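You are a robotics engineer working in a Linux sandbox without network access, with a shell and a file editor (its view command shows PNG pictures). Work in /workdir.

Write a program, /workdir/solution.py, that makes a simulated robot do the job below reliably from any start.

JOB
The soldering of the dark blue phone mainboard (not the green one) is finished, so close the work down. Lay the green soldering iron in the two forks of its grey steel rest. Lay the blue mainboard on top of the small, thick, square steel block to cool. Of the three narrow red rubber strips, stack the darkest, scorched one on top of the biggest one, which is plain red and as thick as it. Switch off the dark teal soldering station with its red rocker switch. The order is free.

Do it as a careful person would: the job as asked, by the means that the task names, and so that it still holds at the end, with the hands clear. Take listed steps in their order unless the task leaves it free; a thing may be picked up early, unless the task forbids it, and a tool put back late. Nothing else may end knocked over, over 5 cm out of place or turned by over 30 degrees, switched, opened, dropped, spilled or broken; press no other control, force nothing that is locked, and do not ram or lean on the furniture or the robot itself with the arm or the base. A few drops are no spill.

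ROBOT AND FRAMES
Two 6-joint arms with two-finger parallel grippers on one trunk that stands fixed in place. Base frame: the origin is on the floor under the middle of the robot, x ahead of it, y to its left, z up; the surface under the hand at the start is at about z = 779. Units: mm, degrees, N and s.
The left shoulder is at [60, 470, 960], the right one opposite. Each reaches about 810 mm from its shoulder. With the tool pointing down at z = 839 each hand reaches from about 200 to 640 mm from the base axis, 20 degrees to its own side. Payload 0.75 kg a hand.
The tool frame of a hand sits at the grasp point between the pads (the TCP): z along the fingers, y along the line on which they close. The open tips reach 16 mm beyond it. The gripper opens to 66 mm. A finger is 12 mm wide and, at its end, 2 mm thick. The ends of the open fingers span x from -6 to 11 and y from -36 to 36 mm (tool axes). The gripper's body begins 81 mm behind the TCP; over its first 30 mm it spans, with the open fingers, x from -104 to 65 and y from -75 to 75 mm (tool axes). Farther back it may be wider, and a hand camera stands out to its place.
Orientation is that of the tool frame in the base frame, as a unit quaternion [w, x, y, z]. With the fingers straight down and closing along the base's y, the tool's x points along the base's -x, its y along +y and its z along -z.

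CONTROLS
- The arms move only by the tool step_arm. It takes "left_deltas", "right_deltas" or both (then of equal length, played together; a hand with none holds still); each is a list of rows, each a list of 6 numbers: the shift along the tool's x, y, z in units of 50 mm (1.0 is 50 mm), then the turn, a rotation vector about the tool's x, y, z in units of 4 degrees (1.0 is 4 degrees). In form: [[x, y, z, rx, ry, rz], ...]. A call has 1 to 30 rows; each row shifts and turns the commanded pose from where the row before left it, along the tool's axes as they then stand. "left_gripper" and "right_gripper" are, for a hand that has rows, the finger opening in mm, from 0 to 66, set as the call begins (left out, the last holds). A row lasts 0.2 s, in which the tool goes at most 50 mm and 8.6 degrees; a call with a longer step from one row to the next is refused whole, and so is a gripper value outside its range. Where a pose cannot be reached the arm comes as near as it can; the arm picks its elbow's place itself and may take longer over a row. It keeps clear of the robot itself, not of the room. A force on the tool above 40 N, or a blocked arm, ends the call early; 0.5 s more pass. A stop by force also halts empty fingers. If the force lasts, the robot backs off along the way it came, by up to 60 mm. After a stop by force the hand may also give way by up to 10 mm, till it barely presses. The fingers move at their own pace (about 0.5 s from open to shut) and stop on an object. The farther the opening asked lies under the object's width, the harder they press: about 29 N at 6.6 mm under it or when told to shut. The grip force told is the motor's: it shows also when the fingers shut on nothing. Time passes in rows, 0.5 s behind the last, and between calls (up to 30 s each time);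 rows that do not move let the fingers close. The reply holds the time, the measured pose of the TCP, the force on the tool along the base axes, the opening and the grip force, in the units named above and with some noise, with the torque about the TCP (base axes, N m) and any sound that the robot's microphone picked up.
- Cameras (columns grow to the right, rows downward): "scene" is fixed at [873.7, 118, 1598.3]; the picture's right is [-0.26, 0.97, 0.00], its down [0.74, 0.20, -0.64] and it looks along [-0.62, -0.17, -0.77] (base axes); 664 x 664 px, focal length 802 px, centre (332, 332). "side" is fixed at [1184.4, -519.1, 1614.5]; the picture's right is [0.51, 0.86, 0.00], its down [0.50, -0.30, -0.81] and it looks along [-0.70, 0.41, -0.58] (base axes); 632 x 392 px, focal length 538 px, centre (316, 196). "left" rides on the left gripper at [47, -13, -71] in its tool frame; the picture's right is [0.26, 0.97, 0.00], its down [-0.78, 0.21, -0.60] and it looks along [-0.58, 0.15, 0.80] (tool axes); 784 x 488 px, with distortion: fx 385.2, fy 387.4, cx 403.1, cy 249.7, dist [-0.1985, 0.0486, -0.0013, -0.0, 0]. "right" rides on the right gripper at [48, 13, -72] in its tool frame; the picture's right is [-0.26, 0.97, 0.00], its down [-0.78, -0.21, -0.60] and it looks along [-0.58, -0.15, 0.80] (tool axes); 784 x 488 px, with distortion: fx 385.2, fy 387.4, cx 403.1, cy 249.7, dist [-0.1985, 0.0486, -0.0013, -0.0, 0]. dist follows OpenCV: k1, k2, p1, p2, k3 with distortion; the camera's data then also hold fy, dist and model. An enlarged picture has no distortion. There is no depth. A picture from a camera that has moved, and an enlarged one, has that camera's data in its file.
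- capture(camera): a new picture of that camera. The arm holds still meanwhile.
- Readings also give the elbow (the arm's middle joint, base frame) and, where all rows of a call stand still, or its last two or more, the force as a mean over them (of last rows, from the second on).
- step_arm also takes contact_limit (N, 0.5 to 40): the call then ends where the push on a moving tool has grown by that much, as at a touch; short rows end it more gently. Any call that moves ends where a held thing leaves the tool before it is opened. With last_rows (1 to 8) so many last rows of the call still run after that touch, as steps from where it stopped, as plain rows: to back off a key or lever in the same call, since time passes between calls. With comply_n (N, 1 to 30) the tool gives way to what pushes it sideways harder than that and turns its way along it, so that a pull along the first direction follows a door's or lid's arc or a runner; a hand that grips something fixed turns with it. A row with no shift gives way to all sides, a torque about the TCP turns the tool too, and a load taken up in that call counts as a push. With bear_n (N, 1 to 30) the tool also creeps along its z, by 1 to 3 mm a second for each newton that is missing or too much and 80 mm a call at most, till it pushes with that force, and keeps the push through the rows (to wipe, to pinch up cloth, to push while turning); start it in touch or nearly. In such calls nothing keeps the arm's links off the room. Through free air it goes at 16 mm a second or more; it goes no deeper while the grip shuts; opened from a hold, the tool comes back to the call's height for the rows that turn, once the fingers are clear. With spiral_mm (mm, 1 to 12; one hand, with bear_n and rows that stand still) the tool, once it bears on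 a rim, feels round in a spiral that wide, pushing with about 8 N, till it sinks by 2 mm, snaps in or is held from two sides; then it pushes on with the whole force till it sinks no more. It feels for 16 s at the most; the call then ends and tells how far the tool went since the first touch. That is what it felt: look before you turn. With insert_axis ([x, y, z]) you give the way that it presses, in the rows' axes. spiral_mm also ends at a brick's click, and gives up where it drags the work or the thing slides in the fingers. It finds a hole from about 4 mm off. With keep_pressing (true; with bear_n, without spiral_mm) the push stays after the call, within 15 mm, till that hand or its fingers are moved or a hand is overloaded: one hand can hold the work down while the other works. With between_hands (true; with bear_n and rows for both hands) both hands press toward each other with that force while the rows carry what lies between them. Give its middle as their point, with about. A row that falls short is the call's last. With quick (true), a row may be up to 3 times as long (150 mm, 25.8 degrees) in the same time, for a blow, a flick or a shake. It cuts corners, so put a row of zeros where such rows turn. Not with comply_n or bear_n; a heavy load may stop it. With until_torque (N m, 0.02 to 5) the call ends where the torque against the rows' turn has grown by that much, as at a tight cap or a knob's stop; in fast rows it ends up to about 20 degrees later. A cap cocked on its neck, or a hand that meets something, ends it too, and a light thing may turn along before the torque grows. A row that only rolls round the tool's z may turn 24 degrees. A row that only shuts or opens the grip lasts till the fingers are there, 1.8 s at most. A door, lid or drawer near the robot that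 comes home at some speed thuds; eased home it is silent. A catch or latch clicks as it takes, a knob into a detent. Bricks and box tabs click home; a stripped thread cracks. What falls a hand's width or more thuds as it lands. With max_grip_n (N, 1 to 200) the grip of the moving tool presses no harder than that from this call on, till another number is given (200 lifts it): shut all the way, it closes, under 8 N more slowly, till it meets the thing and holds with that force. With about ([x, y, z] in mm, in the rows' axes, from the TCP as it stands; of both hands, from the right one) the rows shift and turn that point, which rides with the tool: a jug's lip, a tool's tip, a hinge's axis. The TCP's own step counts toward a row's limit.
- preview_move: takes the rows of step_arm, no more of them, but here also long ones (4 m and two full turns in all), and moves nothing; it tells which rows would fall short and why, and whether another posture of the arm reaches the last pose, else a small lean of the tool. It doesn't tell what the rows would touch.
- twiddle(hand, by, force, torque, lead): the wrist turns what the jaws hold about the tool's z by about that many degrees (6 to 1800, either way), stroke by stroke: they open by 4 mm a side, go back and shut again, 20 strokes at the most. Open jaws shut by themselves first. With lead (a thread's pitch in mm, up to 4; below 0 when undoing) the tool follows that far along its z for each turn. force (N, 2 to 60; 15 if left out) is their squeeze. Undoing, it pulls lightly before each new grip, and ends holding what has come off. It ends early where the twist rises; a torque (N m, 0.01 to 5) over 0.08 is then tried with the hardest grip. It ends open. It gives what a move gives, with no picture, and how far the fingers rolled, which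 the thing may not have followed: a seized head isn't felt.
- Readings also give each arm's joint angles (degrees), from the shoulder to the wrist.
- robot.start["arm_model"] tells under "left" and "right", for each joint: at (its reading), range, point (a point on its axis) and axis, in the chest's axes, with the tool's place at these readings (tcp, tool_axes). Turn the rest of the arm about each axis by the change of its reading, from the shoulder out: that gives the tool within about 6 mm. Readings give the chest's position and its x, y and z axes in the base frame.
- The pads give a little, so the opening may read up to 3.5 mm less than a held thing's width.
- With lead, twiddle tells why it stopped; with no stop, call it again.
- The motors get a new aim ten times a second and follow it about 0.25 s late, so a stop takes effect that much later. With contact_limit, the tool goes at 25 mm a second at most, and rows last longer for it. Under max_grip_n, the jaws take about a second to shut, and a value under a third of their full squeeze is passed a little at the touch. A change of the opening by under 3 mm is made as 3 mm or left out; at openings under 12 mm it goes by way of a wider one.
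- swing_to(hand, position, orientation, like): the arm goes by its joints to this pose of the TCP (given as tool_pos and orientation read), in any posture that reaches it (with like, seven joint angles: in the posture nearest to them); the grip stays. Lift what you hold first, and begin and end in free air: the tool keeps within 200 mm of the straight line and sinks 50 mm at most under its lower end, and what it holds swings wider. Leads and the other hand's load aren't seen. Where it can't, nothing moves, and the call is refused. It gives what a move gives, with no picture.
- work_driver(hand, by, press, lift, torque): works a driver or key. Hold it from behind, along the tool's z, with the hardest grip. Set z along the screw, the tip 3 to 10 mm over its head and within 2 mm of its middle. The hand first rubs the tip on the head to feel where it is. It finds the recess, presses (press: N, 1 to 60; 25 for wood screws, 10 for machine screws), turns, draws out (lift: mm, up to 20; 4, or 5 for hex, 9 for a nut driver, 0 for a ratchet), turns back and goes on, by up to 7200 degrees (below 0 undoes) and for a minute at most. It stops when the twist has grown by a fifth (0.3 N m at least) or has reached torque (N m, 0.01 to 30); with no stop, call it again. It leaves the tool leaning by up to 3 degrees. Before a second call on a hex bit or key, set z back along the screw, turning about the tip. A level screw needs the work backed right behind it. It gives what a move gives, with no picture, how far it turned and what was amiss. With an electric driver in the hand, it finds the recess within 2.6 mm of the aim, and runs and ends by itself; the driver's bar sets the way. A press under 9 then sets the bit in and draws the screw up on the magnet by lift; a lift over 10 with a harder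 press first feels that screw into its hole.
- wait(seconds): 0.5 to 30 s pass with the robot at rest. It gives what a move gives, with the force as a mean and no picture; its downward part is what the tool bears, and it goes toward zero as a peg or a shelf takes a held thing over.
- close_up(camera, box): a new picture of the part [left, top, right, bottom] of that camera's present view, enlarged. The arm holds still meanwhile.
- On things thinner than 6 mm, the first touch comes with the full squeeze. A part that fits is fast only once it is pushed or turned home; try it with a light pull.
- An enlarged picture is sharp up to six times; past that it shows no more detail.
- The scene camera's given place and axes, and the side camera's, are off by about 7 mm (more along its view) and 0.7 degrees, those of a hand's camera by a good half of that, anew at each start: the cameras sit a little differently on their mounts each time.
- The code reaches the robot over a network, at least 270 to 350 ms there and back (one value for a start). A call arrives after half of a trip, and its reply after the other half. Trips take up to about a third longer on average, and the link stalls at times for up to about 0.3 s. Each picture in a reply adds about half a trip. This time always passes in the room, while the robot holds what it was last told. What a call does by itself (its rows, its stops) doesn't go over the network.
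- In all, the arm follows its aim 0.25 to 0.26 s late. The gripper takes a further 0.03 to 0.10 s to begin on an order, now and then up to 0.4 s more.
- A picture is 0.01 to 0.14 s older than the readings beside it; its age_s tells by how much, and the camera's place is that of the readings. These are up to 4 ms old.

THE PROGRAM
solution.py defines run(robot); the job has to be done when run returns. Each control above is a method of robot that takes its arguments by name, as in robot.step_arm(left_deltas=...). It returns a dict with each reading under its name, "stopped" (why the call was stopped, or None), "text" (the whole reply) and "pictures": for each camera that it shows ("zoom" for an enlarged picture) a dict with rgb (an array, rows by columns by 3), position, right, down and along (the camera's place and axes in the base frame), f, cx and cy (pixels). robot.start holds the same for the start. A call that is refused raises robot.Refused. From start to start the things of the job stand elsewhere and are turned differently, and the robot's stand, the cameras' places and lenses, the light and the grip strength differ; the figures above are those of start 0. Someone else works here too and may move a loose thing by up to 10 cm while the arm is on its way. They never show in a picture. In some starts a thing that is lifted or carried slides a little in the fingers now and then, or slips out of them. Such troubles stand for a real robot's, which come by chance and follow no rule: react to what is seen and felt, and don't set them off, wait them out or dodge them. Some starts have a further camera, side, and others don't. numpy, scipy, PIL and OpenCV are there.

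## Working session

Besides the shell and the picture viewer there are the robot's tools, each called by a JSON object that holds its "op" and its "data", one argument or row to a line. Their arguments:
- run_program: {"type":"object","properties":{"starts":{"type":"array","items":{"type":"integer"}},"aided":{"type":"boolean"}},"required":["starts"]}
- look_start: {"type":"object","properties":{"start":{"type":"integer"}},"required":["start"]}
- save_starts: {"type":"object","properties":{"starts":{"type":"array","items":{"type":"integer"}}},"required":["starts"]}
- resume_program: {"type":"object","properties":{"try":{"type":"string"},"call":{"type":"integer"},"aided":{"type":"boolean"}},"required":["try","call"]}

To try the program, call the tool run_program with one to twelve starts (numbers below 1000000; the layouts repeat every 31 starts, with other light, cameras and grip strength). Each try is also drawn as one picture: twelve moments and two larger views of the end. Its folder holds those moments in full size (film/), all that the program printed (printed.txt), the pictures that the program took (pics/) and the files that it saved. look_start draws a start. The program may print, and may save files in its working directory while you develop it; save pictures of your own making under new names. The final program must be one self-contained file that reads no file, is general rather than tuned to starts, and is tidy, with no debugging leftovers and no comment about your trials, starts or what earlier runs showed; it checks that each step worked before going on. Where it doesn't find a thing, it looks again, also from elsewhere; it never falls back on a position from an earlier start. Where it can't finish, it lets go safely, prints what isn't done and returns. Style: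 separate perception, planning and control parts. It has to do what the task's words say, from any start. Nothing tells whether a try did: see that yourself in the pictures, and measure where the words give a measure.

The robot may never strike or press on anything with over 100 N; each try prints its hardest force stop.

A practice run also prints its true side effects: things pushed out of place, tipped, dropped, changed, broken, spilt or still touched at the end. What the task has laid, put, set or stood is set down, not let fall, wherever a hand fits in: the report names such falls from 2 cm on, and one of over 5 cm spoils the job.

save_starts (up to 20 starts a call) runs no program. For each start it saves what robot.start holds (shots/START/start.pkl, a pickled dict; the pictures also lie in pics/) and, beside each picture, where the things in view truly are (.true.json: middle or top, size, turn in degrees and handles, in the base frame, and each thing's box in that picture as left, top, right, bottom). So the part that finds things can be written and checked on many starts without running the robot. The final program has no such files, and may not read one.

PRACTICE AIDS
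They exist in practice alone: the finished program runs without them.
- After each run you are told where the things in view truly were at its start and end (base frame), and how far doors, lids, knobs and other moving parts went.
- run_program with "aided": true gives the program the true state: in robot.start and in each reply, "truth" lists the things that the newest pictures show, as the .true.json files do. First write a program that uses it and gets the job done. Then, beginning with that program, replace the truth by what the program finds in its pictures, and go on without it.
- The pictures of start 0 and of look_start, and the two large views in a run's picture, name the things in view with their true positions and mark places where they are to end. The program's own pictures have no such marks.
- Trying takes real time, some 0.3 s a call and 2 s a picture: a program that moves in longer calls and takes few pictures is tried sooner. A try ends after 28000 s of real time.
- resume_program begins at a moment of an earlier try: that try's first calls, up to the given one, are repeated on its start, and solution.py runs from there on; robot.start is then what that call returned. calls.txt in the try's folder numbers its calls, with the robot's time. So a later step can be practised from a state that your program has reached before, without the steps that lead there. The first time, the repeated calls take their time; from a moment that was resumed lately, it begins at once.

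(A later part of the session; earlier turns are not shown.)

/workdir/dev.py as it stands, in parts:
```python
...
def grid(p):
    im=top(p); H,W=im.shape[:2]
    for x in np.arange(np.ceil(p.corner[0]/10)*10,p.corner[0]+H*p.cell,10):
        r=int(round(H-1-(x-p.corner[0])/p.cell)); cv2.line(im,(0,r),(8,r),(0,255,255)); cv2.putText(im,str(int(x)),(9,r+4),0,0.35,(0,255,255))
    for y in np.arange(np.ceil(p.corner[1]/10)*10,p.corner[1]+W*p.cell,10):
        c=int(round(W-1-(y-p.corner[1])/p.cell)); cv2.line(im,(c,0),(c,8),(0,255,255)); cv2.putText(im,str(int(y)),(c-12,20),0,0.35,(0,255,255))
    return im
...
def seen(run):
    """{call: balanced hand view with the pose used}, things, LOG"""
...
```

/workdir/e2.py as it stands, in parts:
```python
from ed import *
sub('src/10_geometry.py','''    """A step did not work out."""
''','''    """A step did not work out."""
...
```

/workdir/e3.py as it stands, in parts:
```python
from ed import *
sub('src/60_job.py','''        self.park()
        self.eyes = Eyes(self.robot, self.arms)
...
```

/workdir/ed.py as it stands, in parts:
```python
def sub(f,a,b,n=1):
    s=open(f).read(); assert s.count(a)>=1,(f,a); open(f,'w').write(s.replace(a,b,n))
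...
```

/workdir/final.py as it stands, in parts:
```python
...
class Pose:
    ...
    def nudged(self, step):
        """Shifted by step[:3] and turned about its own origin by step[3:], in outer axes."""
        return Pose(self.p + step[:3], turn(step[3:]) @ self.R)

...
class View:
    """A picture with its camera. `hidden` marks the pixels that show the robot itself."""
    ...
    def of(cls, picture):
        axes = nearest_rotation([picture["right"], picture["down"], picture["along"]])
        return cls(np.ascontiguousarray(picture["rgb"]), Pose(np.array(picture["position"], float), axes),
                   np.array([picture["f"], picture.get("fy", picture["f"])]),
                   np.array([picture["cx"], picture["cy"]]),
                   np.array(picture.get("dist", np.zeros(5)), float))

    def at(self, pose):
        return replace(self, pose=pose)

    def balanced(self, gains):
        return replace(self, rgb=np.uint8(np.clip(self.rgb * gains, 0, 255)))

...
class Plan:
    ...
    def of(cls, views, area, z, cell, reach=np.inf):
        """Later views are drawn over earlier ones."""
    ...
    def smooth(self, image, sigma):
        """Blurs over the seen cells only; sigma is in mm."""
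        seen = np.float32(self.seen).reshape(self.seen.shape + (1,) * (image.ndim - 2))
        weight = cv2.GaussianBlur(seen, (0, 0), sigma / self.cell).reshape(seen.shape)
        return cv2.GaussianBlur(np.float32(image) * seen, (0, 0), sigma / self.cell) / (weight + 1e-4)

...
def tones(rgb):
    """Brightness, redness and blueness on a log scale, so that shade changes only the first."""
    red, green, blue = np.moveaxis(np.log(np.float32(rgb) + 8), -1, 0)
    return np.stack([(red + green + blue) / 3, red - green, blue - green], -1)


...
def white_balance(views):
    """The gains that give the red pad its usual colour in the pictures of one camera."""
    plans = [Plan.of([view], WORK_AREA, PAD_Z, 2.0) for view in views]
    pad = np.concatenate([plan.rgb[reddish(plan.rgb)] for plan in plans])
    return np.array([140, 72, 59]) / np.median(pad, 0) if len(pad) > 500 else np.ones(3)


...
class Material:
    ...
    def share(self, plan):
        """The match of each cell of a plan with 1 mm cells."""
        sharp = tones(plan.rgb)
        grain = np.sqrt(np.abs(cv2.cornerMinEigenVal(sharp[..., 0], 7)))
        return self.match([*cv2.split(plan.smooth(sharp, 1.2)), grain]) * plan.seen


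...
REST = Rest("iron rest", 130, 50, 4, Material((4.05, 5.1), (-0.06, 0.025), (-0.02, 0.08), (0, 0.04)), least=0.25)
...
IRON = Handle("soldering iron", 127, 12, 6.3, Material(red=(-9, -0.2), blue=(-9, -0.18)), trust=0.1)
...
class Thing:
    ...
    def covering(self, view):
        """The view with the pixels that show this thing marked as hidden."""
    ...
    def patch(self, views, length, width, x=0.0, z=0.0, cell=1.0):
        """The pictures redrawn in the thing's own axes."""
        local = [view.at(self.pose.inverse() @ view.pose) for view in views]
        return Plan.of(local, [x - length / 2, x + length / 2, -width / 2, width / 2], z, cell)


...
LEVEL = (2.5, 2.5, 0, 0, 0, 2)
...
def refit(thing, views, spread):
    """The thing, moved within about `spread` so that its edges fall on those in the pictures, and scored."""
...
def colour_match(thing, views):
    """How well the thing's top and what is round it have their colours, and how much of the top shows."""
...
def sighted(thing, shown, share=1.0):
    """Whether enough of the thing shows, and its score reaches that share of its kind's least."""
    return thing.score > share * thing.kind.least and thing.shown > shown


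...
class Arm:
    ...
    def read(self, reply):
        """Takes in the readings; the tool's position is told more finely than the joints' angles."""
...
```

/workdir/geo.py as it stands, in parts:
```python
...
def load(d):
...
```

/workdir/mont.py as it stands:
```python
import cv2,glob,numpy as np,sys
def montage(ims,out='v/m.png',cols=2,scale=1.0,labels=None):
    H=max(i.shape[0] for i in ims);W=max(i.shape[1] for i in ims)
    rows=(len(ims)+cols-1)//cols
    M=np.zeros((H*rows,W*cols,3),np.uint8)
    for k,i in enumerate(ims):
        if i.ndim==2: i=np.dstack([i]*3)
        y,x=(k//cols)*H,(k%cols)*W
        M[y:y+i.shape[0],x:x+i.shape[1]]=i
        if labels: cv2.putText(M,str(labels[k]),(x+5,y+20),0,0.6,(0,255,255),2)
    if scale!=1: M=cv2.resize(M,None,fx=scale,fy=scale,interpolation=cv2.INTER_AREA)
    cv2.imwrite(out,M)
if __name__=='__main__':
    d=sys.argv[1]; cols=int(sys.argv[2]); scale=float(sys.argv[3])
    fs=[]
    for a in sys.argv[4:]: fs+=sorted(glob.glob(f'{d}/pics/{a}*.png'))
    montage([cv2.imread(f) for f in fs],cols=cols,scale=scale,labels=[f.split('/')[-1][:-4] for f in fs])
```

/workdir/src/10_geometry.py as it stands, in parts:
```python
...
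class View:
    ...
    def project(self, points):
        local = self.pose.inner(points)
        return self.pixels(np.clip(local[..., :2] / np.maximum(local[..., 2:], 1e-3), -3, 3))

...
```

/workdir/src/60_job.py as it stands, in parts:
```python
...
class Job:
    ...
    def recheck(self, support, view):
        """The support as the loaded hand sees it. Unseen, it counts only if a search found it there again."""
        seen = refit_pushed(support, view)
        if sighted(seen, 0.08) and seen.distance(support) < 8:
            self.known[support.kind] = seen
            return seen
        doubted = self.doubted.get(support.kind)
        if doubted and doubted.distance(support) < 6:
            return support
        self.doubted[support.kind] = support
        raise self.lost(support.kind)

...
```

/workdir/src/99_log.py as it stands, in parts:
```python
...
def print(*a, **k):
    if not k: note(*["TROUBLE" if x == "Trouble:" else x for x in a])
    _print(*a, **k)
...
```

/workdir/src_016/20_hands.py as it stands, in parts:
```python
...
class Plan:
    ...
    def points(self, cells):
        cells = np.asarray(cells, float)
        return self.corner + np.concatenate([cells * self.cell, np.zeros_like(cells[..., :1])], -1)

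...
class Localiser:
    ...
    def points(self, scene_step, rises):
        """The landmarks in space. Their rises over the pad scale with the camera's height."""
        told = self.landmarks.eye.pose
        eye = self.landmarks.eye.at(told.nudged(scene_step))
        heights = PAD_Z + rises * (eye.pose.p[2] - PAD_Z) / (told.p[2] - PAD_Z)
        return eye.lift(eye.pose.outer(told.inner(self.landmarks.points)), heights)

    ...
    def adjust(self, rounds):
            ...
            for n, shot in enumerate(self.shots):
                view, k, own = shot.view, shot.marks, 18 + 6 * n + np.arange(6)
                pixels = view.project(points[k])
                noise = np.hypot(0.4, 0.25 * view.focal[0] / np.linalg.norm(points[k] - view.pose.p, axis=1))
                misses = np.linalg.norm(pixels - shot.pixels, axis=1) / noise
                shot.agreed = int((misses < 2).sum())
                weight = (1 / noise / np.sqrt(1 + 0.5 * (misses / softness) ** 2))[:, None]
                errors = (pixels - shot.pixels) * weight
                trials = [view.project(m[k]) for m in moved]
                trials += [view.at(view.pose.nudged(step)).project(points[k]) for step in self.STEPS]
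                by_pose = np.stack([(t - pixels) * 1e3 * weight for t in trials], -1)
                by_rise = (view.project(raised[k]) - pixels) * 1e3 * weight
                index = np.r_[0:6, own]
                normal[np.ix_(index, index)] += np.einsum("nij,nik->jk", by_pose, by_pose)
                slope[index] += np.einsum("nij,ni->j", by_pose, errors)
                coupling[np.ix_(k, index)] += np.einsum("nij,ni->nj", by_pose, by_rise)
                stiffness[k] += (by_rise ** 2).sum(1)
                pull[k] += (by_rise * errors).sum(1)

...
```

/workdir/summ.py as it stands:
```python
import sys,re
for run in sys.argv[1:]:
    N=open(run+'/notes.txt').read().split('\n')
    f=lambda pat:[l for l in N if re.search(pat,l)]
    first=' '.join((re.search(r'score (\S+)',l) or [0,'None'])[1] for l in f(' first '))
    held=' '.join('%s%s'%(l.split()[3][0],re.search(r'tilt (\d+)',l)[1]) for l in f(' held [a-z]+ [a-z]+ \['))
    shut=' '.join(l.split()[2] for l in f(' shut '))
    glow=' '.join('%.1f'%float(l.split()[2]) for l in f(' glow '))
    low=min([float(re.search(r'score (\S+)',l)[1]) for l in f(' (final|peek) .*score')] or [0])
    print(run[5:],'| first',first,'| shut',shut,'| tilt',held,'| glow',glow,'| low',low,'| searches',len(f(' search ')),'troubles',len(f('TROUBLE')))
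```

```bash
cd /workdir && cat geo.py | head -30; cat > rs.py <<'E'
from dev import *
out=[]
for run in sorted(glob.glob('runs/01[14578]_start*')):
    L,P=load(run); V,T,_=seen(run)
    first=[t for t in T if t[1]=='first' and t[2]==REST.name]
    N=open(run+'/notes.txt').read()
    import re
    step=np.array(re.findall(r'calib right.*\[([^\[\]]*)\]\n',N)[-1].split(),float)
    S=[View.of(p['pic']) for p in P if p['cam']=='scene' and 0<p['i']<first[0][0]]
    g=white_balance(S[:1]); pose=S[0].pose.nudged(step)
    A=[200,460,-330,-30]
    S=[v.at(pose).balanced(g) for v in S]
    c=[t for t in T if t[1]=='confirm' and t[2]==REST.name][0]
    k=[t for t in T if t[1]=='peek' and t[2]==REST.name][-1]
    h=[u for u in T if u[0]==k[0] and u[1]=='held'][0]
    out.append((run,[(S,Pose(first[0][3],first[0][4])),([V[c[0]]],Pose(c[3],c[4])),([Thing(IRON,Pose(h[3],h[4])).covering(V[k[0]])],Pose(k[3],k[4]))]))
import dill_like if False else None
E
sed -i '$d' rs.py; cat >> rs.py <<'E'
rows=[];ims=[]
for run,cases in out:
    r=[];im=[]
    for views,pose in cases:
        th=refit(Thing(REST,pose),views,LEVEL); col,_=colour_match(th,views)
        plan=th.patch(views,150,70); x,y,_=np.moveaxis(np.abs(plan.grid()),-1,0); reg=(np.minimum(65-x,25-y)>2)&plan.seen
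        t=plan.smooth(tones(plan.rgb),1.2)[reg]
        r.append('%.2f c%.2f L%.2f r%5.2f b%5.2f'%(th.score,col,*np.median(t,0)))
        im.append(np.vstack([plan.rgb[...,::-1],cv2.cvtColor(np.uint8(255*REST.material.share(plan)),cv2.COLOR_GRAY2BGR)]))
    rows.append((min(float(a[:4]) for a in r),run[5:].ljust(12)+' | '.join(r),np.hstack(im)))
rows.sort(key=lambda r:r[0])
for r in rows[:12]+rows[-3:]: print(r[1])
cv2.imwrite('v/m.png',cv2.resize(np.hstack([r[2] for r in rows[:4]]),None,fx=1.8,fy=1.8))
E
python3 rs.py
```

```text
import numpy as np, cv2, pickle
from scipy.spatial.transform import Rotation as Rot
from mont import montage
def R_of(q): return Rot.from_quat([q[1],q[2],q[3],q[0]]).as_matrix()
class Cam:
    def __init__(s,p):
        s.rgb=p['rgb']; s.C=np.array(p['position'],float)
        R=np.array([p['right'],p['down'],p['along']],float).T
        u,_,vt=np.linalg.svd(R); s.R=u@vt
        s.f=np.array([p['f'],p.get('fy',p['f'])]); s.c=np.array([p['cx'],p['cy']])
        s.dist=np.array(p.get('dist',[0]*5),float)
    def pix(s,n):
        x,y=n[...,0],n[...,1]; k1,k2,p1,p2,k3=s.dist
        r2=x*x+y*y; g=1+r2*(k1+r2*(k2+r2*k3))
        return np.stack([x*g+2*p1*x*y+p2*(r2+2*x*x),y*g+p1*(r2+2*y*y)+2*p2*x*y],-1)*s.f+s.c
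    def project(s,P):
        d=(np.asarray(P,float)-s.C)@s.R
        z=np.maximum(d[...,2:],1e-3)
        return s.pix(np.clip(d[...,:2]/z,-3,3))
    def norm(s,uv):
        uv=np.asarray(uv,float); n=(uv-s.c)/s.f
        for _ in range(30): n=n+(uv-s.pix(n))/s.f
        return n
    def ray(s,uv):
        n=s.norm(uv); return np.concatenate([n,np.ones_like(n[...,:1])],-1)@s.R.T
    def onplane(s,uv,z):
        r=s.ray(uv); return s.C+r*((z-s.C[2])/r[...,2:])
    def ortho(s,x0,x1,y0,y1,z,res):
        X,Y=np.meshgrid(np.arange(x0,x1,res),np.arange(y0,y1,res),indexing='ij')
        uv=s.project(np.dstack([X,Y,np.full_like(X,z,dtype=float)])).astype(np.float32)
018_start42 0.35 c0.65 L4.70 r 0.01 b 0.02 | 0.52 c0.74 L4.40 r 0.02 b 0.02 | 0.27 c0.41 L4.47 r 0.01 b 0.02
014_start11 0.42 c0.79 L4.43 r-0.03 b 0.03 | 0.59 c0.76 L4.51 r-0.02 b 0.01 | 0.28 c0.42 L4.39 r-0.02 b 0.01
014_start15 0.28 c0.76 L4.75 r-0.00 b 0.02 | 0.60 c0.73 L4.49 r 0.01 b 0.00 | 0.38 c0.52 L4.50 r 0.00 b 0.00
014_start17 0.38 c0.72 L4.45 r 0.00 b 0.04 | 0.57 c0.75 L4.58 r-0.01 b 0.01 | 0.28 c0.42 L4.62 r-0.02 b 0.01
017_start8  0.44 c0.82 L4.44 r-0.02 b 0.03 | 0.56 c0.70 L4.45 r 0.01 b 0.03 | 0.28 c0.40 L4.47 r 0.00 b 0.03
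011_start8  0.43 c0.82 L4.44 r-0.02 b 0.03 | 0.56 c0.70 L4.45 r 0.01 b 0.03 | 0.29 c0.41 L4.44 r 0.00 b 0.03
015_start20 0.40 c0.80 L4.46 r-0.02 b 0.04 | 0.57 c0.71 L4.41 r 0.00 b 0.02 | 0.29 c0.43 L4.53 r 0.00 b 0.03
014_start13 0.30 c0.67 L4.71 r 0.01 b 0.01 | 0.48 c0.76 L4.43 r 0.02 b 0.01 | 0.30 c0.46 L4.51 r 0.01 b 0.01
014_start5  0.37 c0.77 L4.55 r-0.01 b 0.04 | 0.50 c0.63 L4.43 r 0.01 b 0.00 | 0.30 c0.43 L4.37 r 0.01 b 0.01
015_start11 0.43 c0.79 L4.43 r-0.03 b 0.03 | 0.59 c0.76 L4.50 r-0.02 b 0.01 | 0.30 c0.44 L4.53 r-0.02 b 0.01
018_start41 0.44 c0.69 L4.47 r-0.00 b 0.02 | 0.53 c0.73 L4.33 r 0.00 b 0.02 | 0.30 c0.49 L4.45 r 0.00 b 0.01
015_start13 0.31 c0.67 L4.71 r 0.01 b 0.01 | 0.49 c0.78 L4.42 r 0.01 b 0.00 | 0.36 c0.46 L4.52 r 0.01 b-0.00
017_start10 0.49 c0.78 L4.50 r-0.01 b 0.04 | 0.57 c0.71 L4.44 r 0.01 b 0.02 | 0.42 c0.52 L4.47 r 0.01 b 0.02
018_start47 0.43 c0.78 L4.70 r-0.00 b 0.03 | 0.46 c0.64 L4.28 r-0.00 b 0.01 | 0.45 c0.55 L4.41 r-0.01 b 0.01
014_start10 0.49 c0.78 L4.50 r-0.01 b 0.04 | 0.53 c0.76 L4.39 r 0.01 b 0.01 | 0.47 c0.55 L4.58 r 0.01 b 0.01
```

View /workdir/v/m.png

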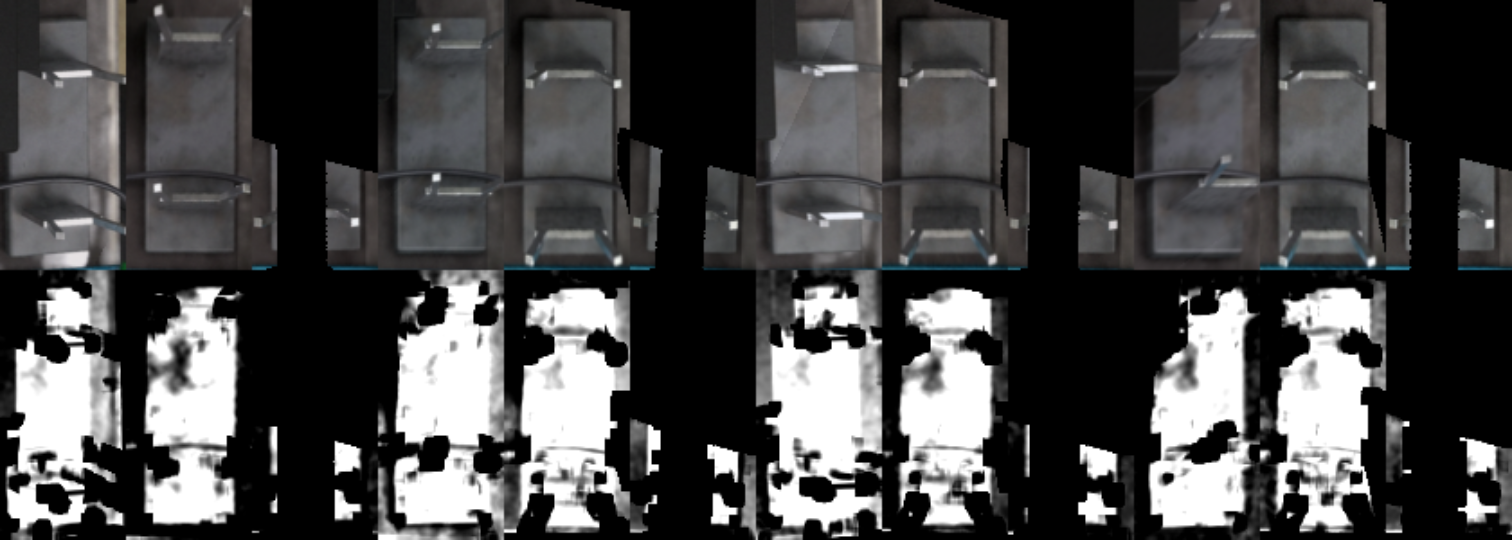

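```bash
cd /workdir && cat > e4.py <<'E'
from ed import *
sub('src/60_job.py','if sighted(seen, 0.08) and seen','if sighted(seen, 0.08, 0.8) and seen')
f='src/10_geometry.py'
f='src/20_hands.py'
sub(f,'''                trials = [view.project(m[k]) for m in moved]
                trials += [view.at(view.pose.nudged(step)).project(points[k]) for step in self.STEPS]
                by_pose = np.stack([(t - pixels) * 1e3 * weight for t in trials], -1)''','''                varied = [view.project(other[k]) for other in moved]
                varied += [view.at(view.pose.nudged(step)).project(points[k]) for step in self.STEPS]
                by_pose = np.stack([(other - pixels) * 1e3 * weight for other in varied], -1)''')
E
python3 e4.py; sed -i "s/f(' held \[a-z\]+ \[a-z\]+ \\\\\[')/f(r' held [a-z]+ [a-z]+ \\\\[')/" summ.py; ./mk.sh
```

```text
(no output)
```

{"op": "run_program", "data": {
  "starts": [48,49,50,51,52,53,54,55,56,57,58,59]
}}

```text
start 48: the program ran to its end; ended at 366 s after 227 calls; force stops 0; side effects: none; picture: runs/019_start48/film.png
truly, at the start (base frame, mm): soldering iron middle [271.0, 3.0, 795.0], turned -101.0 degrees; iron rest top [297.0, -155.0, 804.0], turned -90.0 degrees; blue phone mainboard middle [274.0, 135.0, 790.0], turned -90.0 degrees; steel bench block middle [281.0, 217.0, 793.0], turned -90.0 degrees; scorched rubber block middle [311.0, 125.0, 792.0], turned -90.0 degrees; long rubber block middle [367.0, 225.0, 787.0], turned 0.0 degrees; soldering station switch middle [556.0, -118.0, 830.0], turned to 12.0 degrees (shut -12.0, open 12.0); tan supply lead middle [365.0, 378.0, 845.0]; white supply lead middle [351.0, 380.0, 844.0]; beige supply lead middle [359.0, 388.0, 840.0];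 red supply lead middle [338.0, 390.0, 832.0]; loudspeaker module middle [346.0, 296.0, 785.0], turned -28.0 degrees; charging board middle [303.0, 264.0, 781.0], turned -28.0 degrees; copper heat spreader middle [338.0, 307.0, 780.0], turned -12.0 degrees; white ear tip middle [432.0, 152.0, 789.0], turned -87.0 degrees; phone back cover middle [348.0, 319.0, 784.0], turned -121.0 degrees
truly, at the end (base frame, mm): soldering iron middle [298.0, -139.0, 811.0], turned -90.0 degrees; iron rest top [297.0, -155.0, 804.0], turned -90.0 degrees; blue phone mainboard middle [281.0, 220.0, 805.0], turned -89.0 degrees; steel bench block middle [281.0, 217.0, 793.0], turned -90.0 degrees; scorched rubber block middle [373.0, 227.0, 794.0], turned 178.0 degrees; long rubber block middle [368.0, 225.0, 787.0], turned 0.0 degrees; soldering station switch middle [556.0, -118.0, 830.0], turned to -12.0 degrees (shut -12.0, open 12.0); charger switch middle [490.0, 575.0, 987.0], turned to -12.0 degrees (shut -12.0, open 12.0); heating plate switch middle [308.0, -582.0, 827.0], turned to -12.0 degrees (shut -12.0, open 12.0); heating plate dial middle [305.0, -515.0, 836.0], turned to 0.0 degrees (shut 0.0, open 240.0); screen heating plate middle [400.0, -540.0, 806.0], turned -90.0 degrees; earbud case lid middle [318.0, 416.0, 823.0], turned to -0.0 degrees (shut 0.0, open 105.0); sponge middle [325.0, 770.0, 792.0]; cut piece of backlight plate middle [262.0, 470.0, 780.0], turned -24.0 degrees; red supply lead middle [338.0, 390.0, 832.0]; white supply lead middle [351.0, 380.0, 844.0]
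truly, parts that move: soldering station switch turns from -12 (shut) to 12 (open) degrees: 12 at the start, -12 to 12 on the way, -12 at the end; charger switch turns from -12 (shut) to 12 (open) degrees: -12 at the start, -12 to -12 on the way, -12 at the end; curing box lid turns from 0 (shut) to 100 (open) degrees: -0 at the start, -0 to -0 on the way, -0 at the end; tweezers arm turns from 0 (shut) to 5 (open) degrees: -0 at the start, -0 to -0 on the way, -0 at the end; heating plate switch turns from -12 (shut) to 12 (open) degrees: -12 at the start, -12 to -12 on the way, -12 at the end; heating plate dial turns from 0 (shut) to 240 (open) degrees: 0 at the start, 0 to 0 on the way, 0 at the end; earbud case lid turns from 0 (shut) to 105 (open) degrees: -0 at the start, -0 to -0 on the way, -0 at the end; curing box button slides from 0 (shut) to 2 (open) mm: -0 at the start, -0 to -0 on the way, -0 at the end
All done.

start 49: the program ran to its end; ended at 336 s after 205 calls; force stops 0; side effects: none; picture: runs/019_start49/film.png
truly, at the start (base frame, mm): soldering iron middle [271.0, 3.0, 795.0], turned -101.0 degrees; iron rest top [297.0, -155.0, 804.0], turned -90.0 degrees; blue phone mainboard middle [274.0, 135.0, 790.0], turned -90.0 degrees; steel bench block middle [281.0, 217.0, 793.0], turned -90.0 degrees; scorched rubber block middle [311.0, 125.0, 792.0], turned -90.0 degrees; long rubber block middle [367.0, 225.0, 787.0], turned 0.0 degrees; soldering station switch middle [556.0, -118.0, 830.0], turned to 12.0 degrees (shut -12.0, open 12.0); curing box lid middle [384.0, -221.0, 815.0], turned to -0.0 degrees (shut 0.0, open 100.0); iron rest middle [297.0, -155.0, 800.0], turned 0.0 degrees; wide rubber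 offcut middle [340.0, -54.0, 785.0], turned 0.0 degrees; flat file middle [362.0, -52.0, 789.0], turned -83.0 degrees; paper warranty label middle [416.0, -124.0, 784.0], its own corners [[397.0, -112.0, 784.0], [418.0, -146.0, 782.0], [435.0, -135.0, 783.0], [415.0, -101.0, 784.0]], 100% lying open; black key flex middle [391.0, -50.0, 783.0], turned -94.0 degrees; spare part pack middle [431.0, -105.0, 782.0], turned 0.0 degrees; soldering iron cord middle [448.0, -173.0, 784.0]; right mat lid middle [445.0, -57.0, 788.0], turned to -0.0 degrees (shut 0.0, open 130.0)
truly, at the end (base frame, mm): soldering iron middle [297.0, -138.0, 811.0], turned -90.0 degrees; iron rest top [297.0, -155.0, 804.0], turned -90.0 degrees; blue phone mainboard middle [281.0, 217.0, 805.0], turned -89.0 degrees; steel bench block middle [281.0, 217.0, 793.0], turned -90.0 degrees; scorched rubber block middle [364.0, 225.0, 794.0], turned 177.0 degrees; long rubber block middle [368.0, 225.0, 787.0], turned 0.0 degrees; soldering station switch middle [556.0, -118.0, 830.0], turned to -12.0 degrees (shut -12.0, open 12.0); charger switch middle [490.0, 575.0, 987.0], turned to -12.0 degrees (shut -12.0, open 12.0); heating plate switch middle [308.0, -582.0, 827.0], turned to -12.0 degrees (shut -12.0, open 12.0); heating plate dial middle [305.0, -515.0, 836.0], turned to 0.0 degrees (shut 0.0, open 240.0); green antenna board middle [237.0, 487.0, 782.0], turned -60.0 degrees; screen heating plate middle [400.0, -540.0, 806.0], turned -90.0 degrees; earbud case lid middle [318.0, 416.0, 823.0], turned to -0.0 degrees (shut 0.0, open 105.0); sponge middle [325.0, 770.0, 792.0]; cut piece of backlight plate middle [262.0, 470.0, 780.0], turned -24.0 degrees; white supply lead middle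 [351.0, 380.0, 844.0]
truly, parts that move: soldering station switch turns from -12 (shut) to 12 (open) degrees: 12 at the start, -12 to 12 on the way, -12 at the end; curing box lid turns from 0 (shut) to 100 (open) degrees: -0 at the start, -0 to -0 on the way, -0 at the end; right mat lid turns from 0 (shut) to 130 (open) degrees: -0 at the start, -0 to -0 on the way, -0 at the end; charger switch turns from -12 (shut) to 12 (open) degrees: -12 at the start, -12 to -12 on the way, -12 at the end; heating plate switch turns from -12 (shut) to 12 (open) degrees: -12 at the start, -12 to -12 on the way, -12 at the end; heating plate dial turns from 0 (shut) to 240 (open) degrees: 0 at the start, 0 to 0 on the way, 0 at the end; earbud case lid turns from 0 (shut) to 105 (open) degrees: -0 at the start, -0 to -0 on the way, -0 at the end; tweezers arm turns from 0 (shut) to 5 (open) degrees: -0 at the start, -0 to -0 on the way, -0 at the end
All done.

start 50: the program ran to its end; ended at 375 s after 233 calls; force stops 0; side effects: none; picture: runs/019_start50/film.png
truly, at the start (base frame, mm): soldering iron middle [271.0, 3.0, 795.0], turned -101.0 degrees; iron rest top [297.0, -155.0, 804.0], turned -90.0 degrees; blue phone mainboard middle [274.0, 135.0, 790.0], turned -90.0 degrees; steel bench block middle [281.0, 217.0, 793.0], turned -90.0 degrees; scorched rubber block middle [311.0, 125.0, 792.0], turned -90.0 degrees; long rubber block middle [367.0, 225.0, 787.0], turned 0.0 degrees; soldering station switch middle [556.0, -118.0, 830.0], turned to 12.0 degrees (shut -12.0, open 12.0); curing box lid middle [384.0, -221.0, 815.0], turned to -0.0 degrees (shut 0.0, open 100.0); iron rest middle [297.0, -155.0, 800.0], turned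 0.0 degrees; wide rubber offcut middle [340.0, -54.0, 785.0], turned 0.0 degrees; flat file middle [362.0, -52.0, 789.0], turned -83.0 degrees; paper warranty label middle [416.0, -124.0, 784.0], its own corners [[397.0, -112.0, 784.0], [418.0, -146.0, 782.0], [435.0, -135.0, 783.0], [415.0, -101.0, 784.0]], 100% lying open; red soldering pad middle [322.0, 70.0, 785.0], turned -92.0 degrees; earpiece speaker middle [407.0, 106.0, 789.0], turned -66.0 degrees; black key flex middle [391.0, -50.0, 783.0], turned -94.0 degrees; silicone work mat middle [364.0, 84.0, 784.0], turned -92.0 degrees
truly, at the end (base frame, mm): soldering iron middle [294.0, -142.0, 811.0], turned -87.0 degrees; iron rest top [297.0, -155.0, 804.0], turned -90.0 degrees; blue phone mainboard middle [282.0, 217.0, 805.0], turned -89.0 degrees; steel bench block middle [281.0, 217.0, 793.0], turned -90.0 degrees; scorched rubber block middle [366.0, 224.0, 794.0], turned 178.0 degrees; long rubber block middle [368.0, 224.0, 787.0], turned 0.0 degrees; soldering station switch middle [556.0, -118.0, 830.0], turned to -12.0 degrees (shut -12.0, open 12.0); heating plate switch middle [308.0, -582.0, 827.0], turned to -12.0 degrees (shut -12.0, open 12.0); heating plate dial middle [305.0, -515.0, 836.0], turned to 0.0 degrees (shut 0.0, open 240.0); green antenna board middle [237.0, 487.0, 782.0], turned -60.0 degrees; sponge middle [325.0, 770.0, 792.0]; earbud case lid middle [318.0, 416.0, 823.0], turned to -0.0 degrees (shut 0.0, open 105.0); cut piece of backlight plate middle [262.0, 470.0, 780.0], turned -24.0 degrees; screen heating plate middle [400.0, -540.0, 806.0], turned -90.0 degrees; white supply lead middle [351.0, 380.0, 844.0]; red supply lead middle [338.0, 390.0, 832.0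]
truly, parts that move: soldering station switch turns from -12 (shut) to 12 (open) degrees: 12 at the start, -12 to 12 on the way, -12 at the end; curing box lid turns from 0 (shut) to 100 (open) degrees: -0 at the start, -0 to -0 on the way, -0 at the end; right mat lid turns from 0 (shut) to 130 (open) degrees: -0 at the start, -0 to -0 on the way, -0 at the end; heating plate switch turns from -12 (shut) to 12 (open) degrees: -12 at the start, -12 to -12 on the way, -12 at the end; heating plate dial turns from 0 (shut) to 240 (open) degrees: 0 at the start, 0 to 0 on the way, 0 at the end; earbud case lid turns from 0 (shut) to 105 (open) degrees: -0 at the start, -0 to -0 on the way, -0 at the end; tweezers arm turns from 0 (shut) to 5 (open) degrees: -0 at the start, -0 to -0 on the way, -0 at the end; curing box button slides from 0 (shut) to 2 (open) mm: -0 at the start, -0 to -0 on the way, -0 at the end
Trouble: the left arm stopped short: stopped in row 10 (left hand): the held thing left the tool; the commanded pose is now the measured one
All done.

start 51: the program ran to its end; ended at 401 s after 247 calls; force stops 0; side effects: none; picture: runs/019_start51/film.png
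truly, at the start (base frame, mm): soldering iron middle [271.0, 3.0, 795.0], turned -101.0 degrees; iron rest top [297.0, -155.0, 804.0], turned -90.0 degrees; blue phone mainboard middle [274.0, 135.0, 790.0], turned -90.0 degrees; steel bench block middle [281.0, 217.0, 793.0], turned -90.0 degrees; scorched rubber block middle [311.0, 125.0, 792.0], turned -90.0 degrees; long rubber block middle [367.0, 225.0, 787.0], turned 0.0 degrees; soldering station switch middle [556.0, -118.0, 830.0], turned to 12.0 degrees (shut -12.0, open 12.0); wide rubber offcut middle [340.0, -54.0, 785.0], turned 0.0 degrees; flat file middle [362.0, -52.0, 789.0], turned -83.0 degrees; iron rest middle [297.0, -155.0, 800.0], turned 0.0 degrees; tin heat shield middle [342.0, 23.0, 788.0], turned -90.0 degrees; tweezers arm middle [361.0, 23.0, 793.0], turned to -0.0 degrees (shut 0.0, open 5.0); black key flex middle [391.0, -50.0, 783.0], turned -94.0 degrees; curing box lid middle [384.0, -221.0, 815.0], turned to -0.0 degrees (shut 0.0, open 100.0); curved tweezers middle [363.0, 32.0, 792.0], turned -55.0 degrees; small lithium cell middle [391.0, 19.0, 790.0], turned -140.0 degrees
truly, at the end (base frame, mm): soldering iron middle [298.0, -140.0, 811.0], turned -90.0 degrees; iron rest top [297.0, -155.0, 804.0], turned -90.0 degrees; blue phone mainboard middle [281.0, 215.0, 805.0], turned -90.0 degrees; steel bench block middle [281.0, 217.0, 793.0], turned -90.0 degrees; scorched rubber block middle [365.0, 224.0, 794.0], turned 178.0 degrees; long rubber block middle [368.0, 224.0, 787.0], turned 0.0 degrees; soldering station switch middle [556.0, -118.0, 830.0], turned to -12.0 degrees (shut -12.0, open 12.0); heating plate switch middle [307.0, -582.0, 827.0],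 turned to -12.0 degrees (shut -12.0, open 12.0); heating plate dial middle [305.0, -515.0, 836.0], turned to 0.0 degrees (shut 0.0, open 240.0); screen heating plate middle [400.0, -540.0, 806.0], turned -90.0 degrees; sponge middle [325.0, 770.0, 792.0]; green antenna board middle [237.0, 486.0, 782.0], turned -60.0 degrees; earbud case lid middle [318.0, 416.0, 823.0], turned to -0.0 degrees (shut 0.0, open 105.0); cut piece of backlight plate middle [262.0, 470.0, 780.0], turned -24.0 degrees; earbud charging case middle [318.0, 416.0, 808.0], turned -112.0 degrees; red supply lead middle [338.0, 390.0, 832.0]
truly, parts that move: soldering station switch turns from -12 (shut) to 12 (open) degrees: 12 at the start, -12 to 12 on the way, -12 at the end; tweezers arm turns from 0 (shut) to 5 (open) degrees: -0 at the start, -0 to -0 on the way, -0 at the end; curing box lid turns from 0 (shut) to 100 (open) degrees: -0 at the start, -0 to -0 on the way, -0 at the end; heating plate switch turns from -12 (shut) to 12 (open) degrees: -12 at the start, -12 to -12 on the way, -12 at the end; heating plate dial turns from 0 (shut) to 240 (open) degrees: 0 at the start, 0 to 0 on the way, 0 at the end; earbud case lid turns from 0 (shut) to 105 (open) degrees: -0 at the start, -0 to -0 on the way, -0 at the end; curing box button slides from 0 (shut) to 2 (open) mm: -0 at the start, -0 to -0 on the way, -0 at the end; middle mat lid turns from 0 (shut) to 130 (open) degrees: -0 at the start, -0 to -0 on the way, -0 at the end
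Trouble: the left arm stopped short: stopped in row 8 (left hand): the held thing left the tool; the commanded pose is now the measured one
Trouble: the left arm stopped short: stopped in row 2 (left hand): the held thing left the tool; the commanded pose is now the measured one
All done.

start 52: the program ran to its end; ended at 374 s after 240 calls; force stops 0; side effects: none; picture: runs/019_start52/film.png
truly, at the start (base frame, mm): soldering iron middle [271.0, 3.0, 795.0], turned -101.0 degrees; iron rest top [297.0, -155.0, 804.0], turned -90.0 degrees; blue phone mainboard middle [274.0, 135.0, 790.0], turned -90.0 degrees; steel bench block middle [281.0, 217.0, 793.0], turned -90.0 degrees; scorched rubber block middle [311.0, 125.0, 792.0], turned -90.0 degrees; long rubber block middle [367.0, 225.0, 787.0], turned 0.0 degrees; soldering station switch middle [556.0, -118.0, 830.0], turned to 12.0 degrees (shut -12.0, open 12.0); red soldering pad middle [322.0, 70.0, 785.0], turned -92.0 degrees; iron rest middle [297.0, -155.0, 800.0], turned 0.0 degrees; wide rubber offcut middle [340.0, -54.0, 785.0], turned 0.0 degrees; key flex strip middle [358.0, 53.0, 788.0], turned -42.0 degrees; flat file middle [362.0, -52.0, 789.0], turned -83.0 degrees; silicone work mat middle [364.0, 84.0, 784.0], turned -92.0 degrees; tin heat shield middle [342.0, 23.0, 788.0], turned -90.0 degrees; tweezers arm middle [361.0, 23.0, 793.0], turned to -0.0 degrees (shut 0.0, open 5.0); curved tweezers middle [363.0, 32.0, 792.0], turned -55.0 degrees
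truly, at the end (base frame, mm): soldering iron middle [299.0, -136.0, 811.0], turned -89.0 degrees; iron rest top [297.0, -155.0, 804.0], turned -90.0 degrees; blue phone mainboard middle [281.0, 215.0, 805.0], turned -90.0 degrees; steel bench block middle [281.0, 217.0, 793.0], turned -90.0 degrees; scorched rubber block middle [366.0, 224.0, 794.0], turned 178.0 degrees; long rubber block middle [368.0, 225.0, 787.0], turned 0.0 degrees; soldering station switch middle [556.0, -118.0, 830.0], turned to -12.0 degrees (shut -12.0, open 12.0); charger switch middle [490.0, 575.0, 987.0], turned to -12.0 degrees (shut -12.0, open 12.0); heating plate switch middle [308.0, -582.0, 827.0], turned to -12.0 degrees (shut -12.0, open 12.0); heating plate dial middle [305.0, -515.0, 836.0], turned to 0.0 degrees (shut 0.0, open 240.0); green antenna board middle [237.0, 487.0, 782.0], turned -60.0 degrees; earbud case lid middle [318.0, 416.0, 823.0], turned to -0.0 degrees (shut 0.0, open 105.0); screen heating plate middle [400.0, -540.0, 806.0], turned -90.0 degrees; sponge middle [325.0, 770.0, 792.0]; cut piece of backlight plate middle [262.0, 470.0, 780.0], turned -24.0 degrees; red supply lead middle [338.0, 390.0, 832.0]
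truly, parts that move: soldering station switch turns from -12 (shut) to 12 (open) degrees: 12 at the start, -12 to 12 on the way, -12 at the end; tweezers arm turns from 0 (shut) to 5 (open) degrees: -0 at the start, -0 to -0 on the way, -0 at the end; charger switch turns from -12 (shut) to 12 (open) degrees: -12 at the start, -12 to -12 on the way, -12 at the end; curing box lid turns from 0 (shut) to 100 (open) degrees: -0 at the start, -0 to -0 on the way, -0 at the end; heating plate switch turns from -12 (shut) to 12 (open) degrees: -12 at the start, -12 to -12 on the way, -12 at the end; heating plate dial turns from 0 (shut) to 240 (open) degrees: 0 at the start, 0 to 0 on the way, 0 at the end; earbud case lid turns from 0 (shut) to 105 (open) degrees: -0 at the start, -0 to -0 on the way, -0 at the end; curing box button slides from 0 (shut) to 2 (open) mm: -0 at the start, -0 to -0 on the way, -0 at the end
Trouble: the right arm stopped short: stopped in row 5 (right hand): the held thing left the tool; the commanded pose is now the measured one
All done.

start 53: the program ran to its end; ended at 329 s after 199 calls; force stops 0; side effects: none; picture: runs/019_start53/film.png
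truly, at the start (base frame, mm): soldering iron middle [271.0, 3.0, 795.0], turned -101.0 degrees; iron rest top [297.0, -155.0, 804.0], turned -90.0 degrees; blue phone mainboard middle [274.0, 135.0, 790.0], turned -90.0 degrees; steel bench block middle [281.0, 217.0, 793.0], turned -90.0 degrees; scorched rubber block middle [311.0, 125.0, 792.0], turned -90.0 degrees; long rubber block middle [367.0, 225.0, 787.0], turned 0.0 degrees; soldering station switch middle [556.0, -118.0, 830.0], turned to 12.0 degrees (shut -12.0, open 12.0); red soldering pad middle [322.0, 70.0, 785.0], turned -92.0 degrees; key flex strip middle [358.0, 53.0, 788.0], turned -42.0 degrees; wide rubber offcut middle [340.0, -54.0, 785.0], turned 0.0 degrees; tin heat shield middle [342.0, 23.0, 788.0], turned -90.0 degrees; flat file middle [362.0, -52.0, 789.0], turned -83.0 degrees; tweezers arm middle [361.0, 23.0, 793.0], turned to -0.0 degrees (shut 0.0, open 5.0); silicone work mat middle [364.0, 84.0, 784.0], turned -92.0 degrees; curved tweezers middle [363.0, 32.0, 792.0], turned -55.0 degrees; iron rest middle [297.0, -155.0, 800.0], turned 0.0 degrees
truly, at the end (base frame, mm): soldering iron middle [297.0, -136.0, 811.0], turned -90.0 degrees; iron rest top [297.0, -155.0, 804.0], turned -90.0 degrees; blue phone mainboard middle [282.0, 216.0, 805.0], turned -89.0 degrees; steel bench block middle [281.0, 217.0, 793.0], turned -90.0 degrees; scorched rubber block middle [366.0, 227.0, 794.0], turned 178.0 degrees; long rubber block middle [369.0, 224.0, 787.0], turned 0.0 degrees; soldering station switch middle [556.0, -118.0, 830.0], turned to -12.0 degrees (shut -12.0, open 12.0); charger switch middle [490.0, 575.0, 987.0], turned to -12.0 degrees (shut -12.0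, open 12.0); heating plate switch middle [307.0, -582.0, 827.0], turned to -12.0 degrees (shut -12.0, open 12.0); heating plate dial middle [305.0, -515.0, 836.0], turned to 0.0 degrees (shut 0.0, open 240.0); green antenna board middle [237.0, 486.0, 782.0], turned -60.0 degrees; earbud case lid middle [318.0, 416.0, 823.0], turned to -0.0 degrees (shut 0.0, open 105.0); sponge middle [325.0, 770.0, 792.0]; screen heating plate middle [400.0, -540.0, 806.0], turned -90.0 degrees; cut piece of backlight plate middle [262.0, 470.0, 780.0], turned -24.0 degrees; white supply lead middle [351.0, 380.0, 844.0]
truly, parts that move: soldering station switch turns from -12 (shut) to 12 (open) degrees: 12 at the start, -12 to 12 on the way, -12 at the end; tweezers arm turns from 0 (shut) to 5 (open) degrees: -0 at the start, -0 to -0 on the way, -0 at the end; charger switch turns from -12 (shut) to 12 (open) degrees: -12 at the start, -12 to -12 on the way, -12 at the end; curing box lid turns from 0 (shut) to 100 (open) degrees: -0 at the start, -0 to -0 on the way, -0 at the end; heating plate switch turns from -12 (shut) to 12 (open) degrees: -12 at the start, -12 to -12 on the way, -12 at the end; heating plate dial turns from 0 (shut) to 240 (open) degrees: 0 at the start, 0 to 0 on the way, 0 at the end; earbud case lid turns from 0 (shut) to 105 (open) degrees: -0 at the start, -0 to -0 on the way, -0 at the end; curing box button slides from 0 (shut) to 2 (open) mm: -0 at the start, -0 to -0 on the way, -0 at the end
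All done.

start 54: the program ran to its end; ended at 318 s after 189 calls; force stops 0; side effects: none; picture: runs/019_start54/film.png
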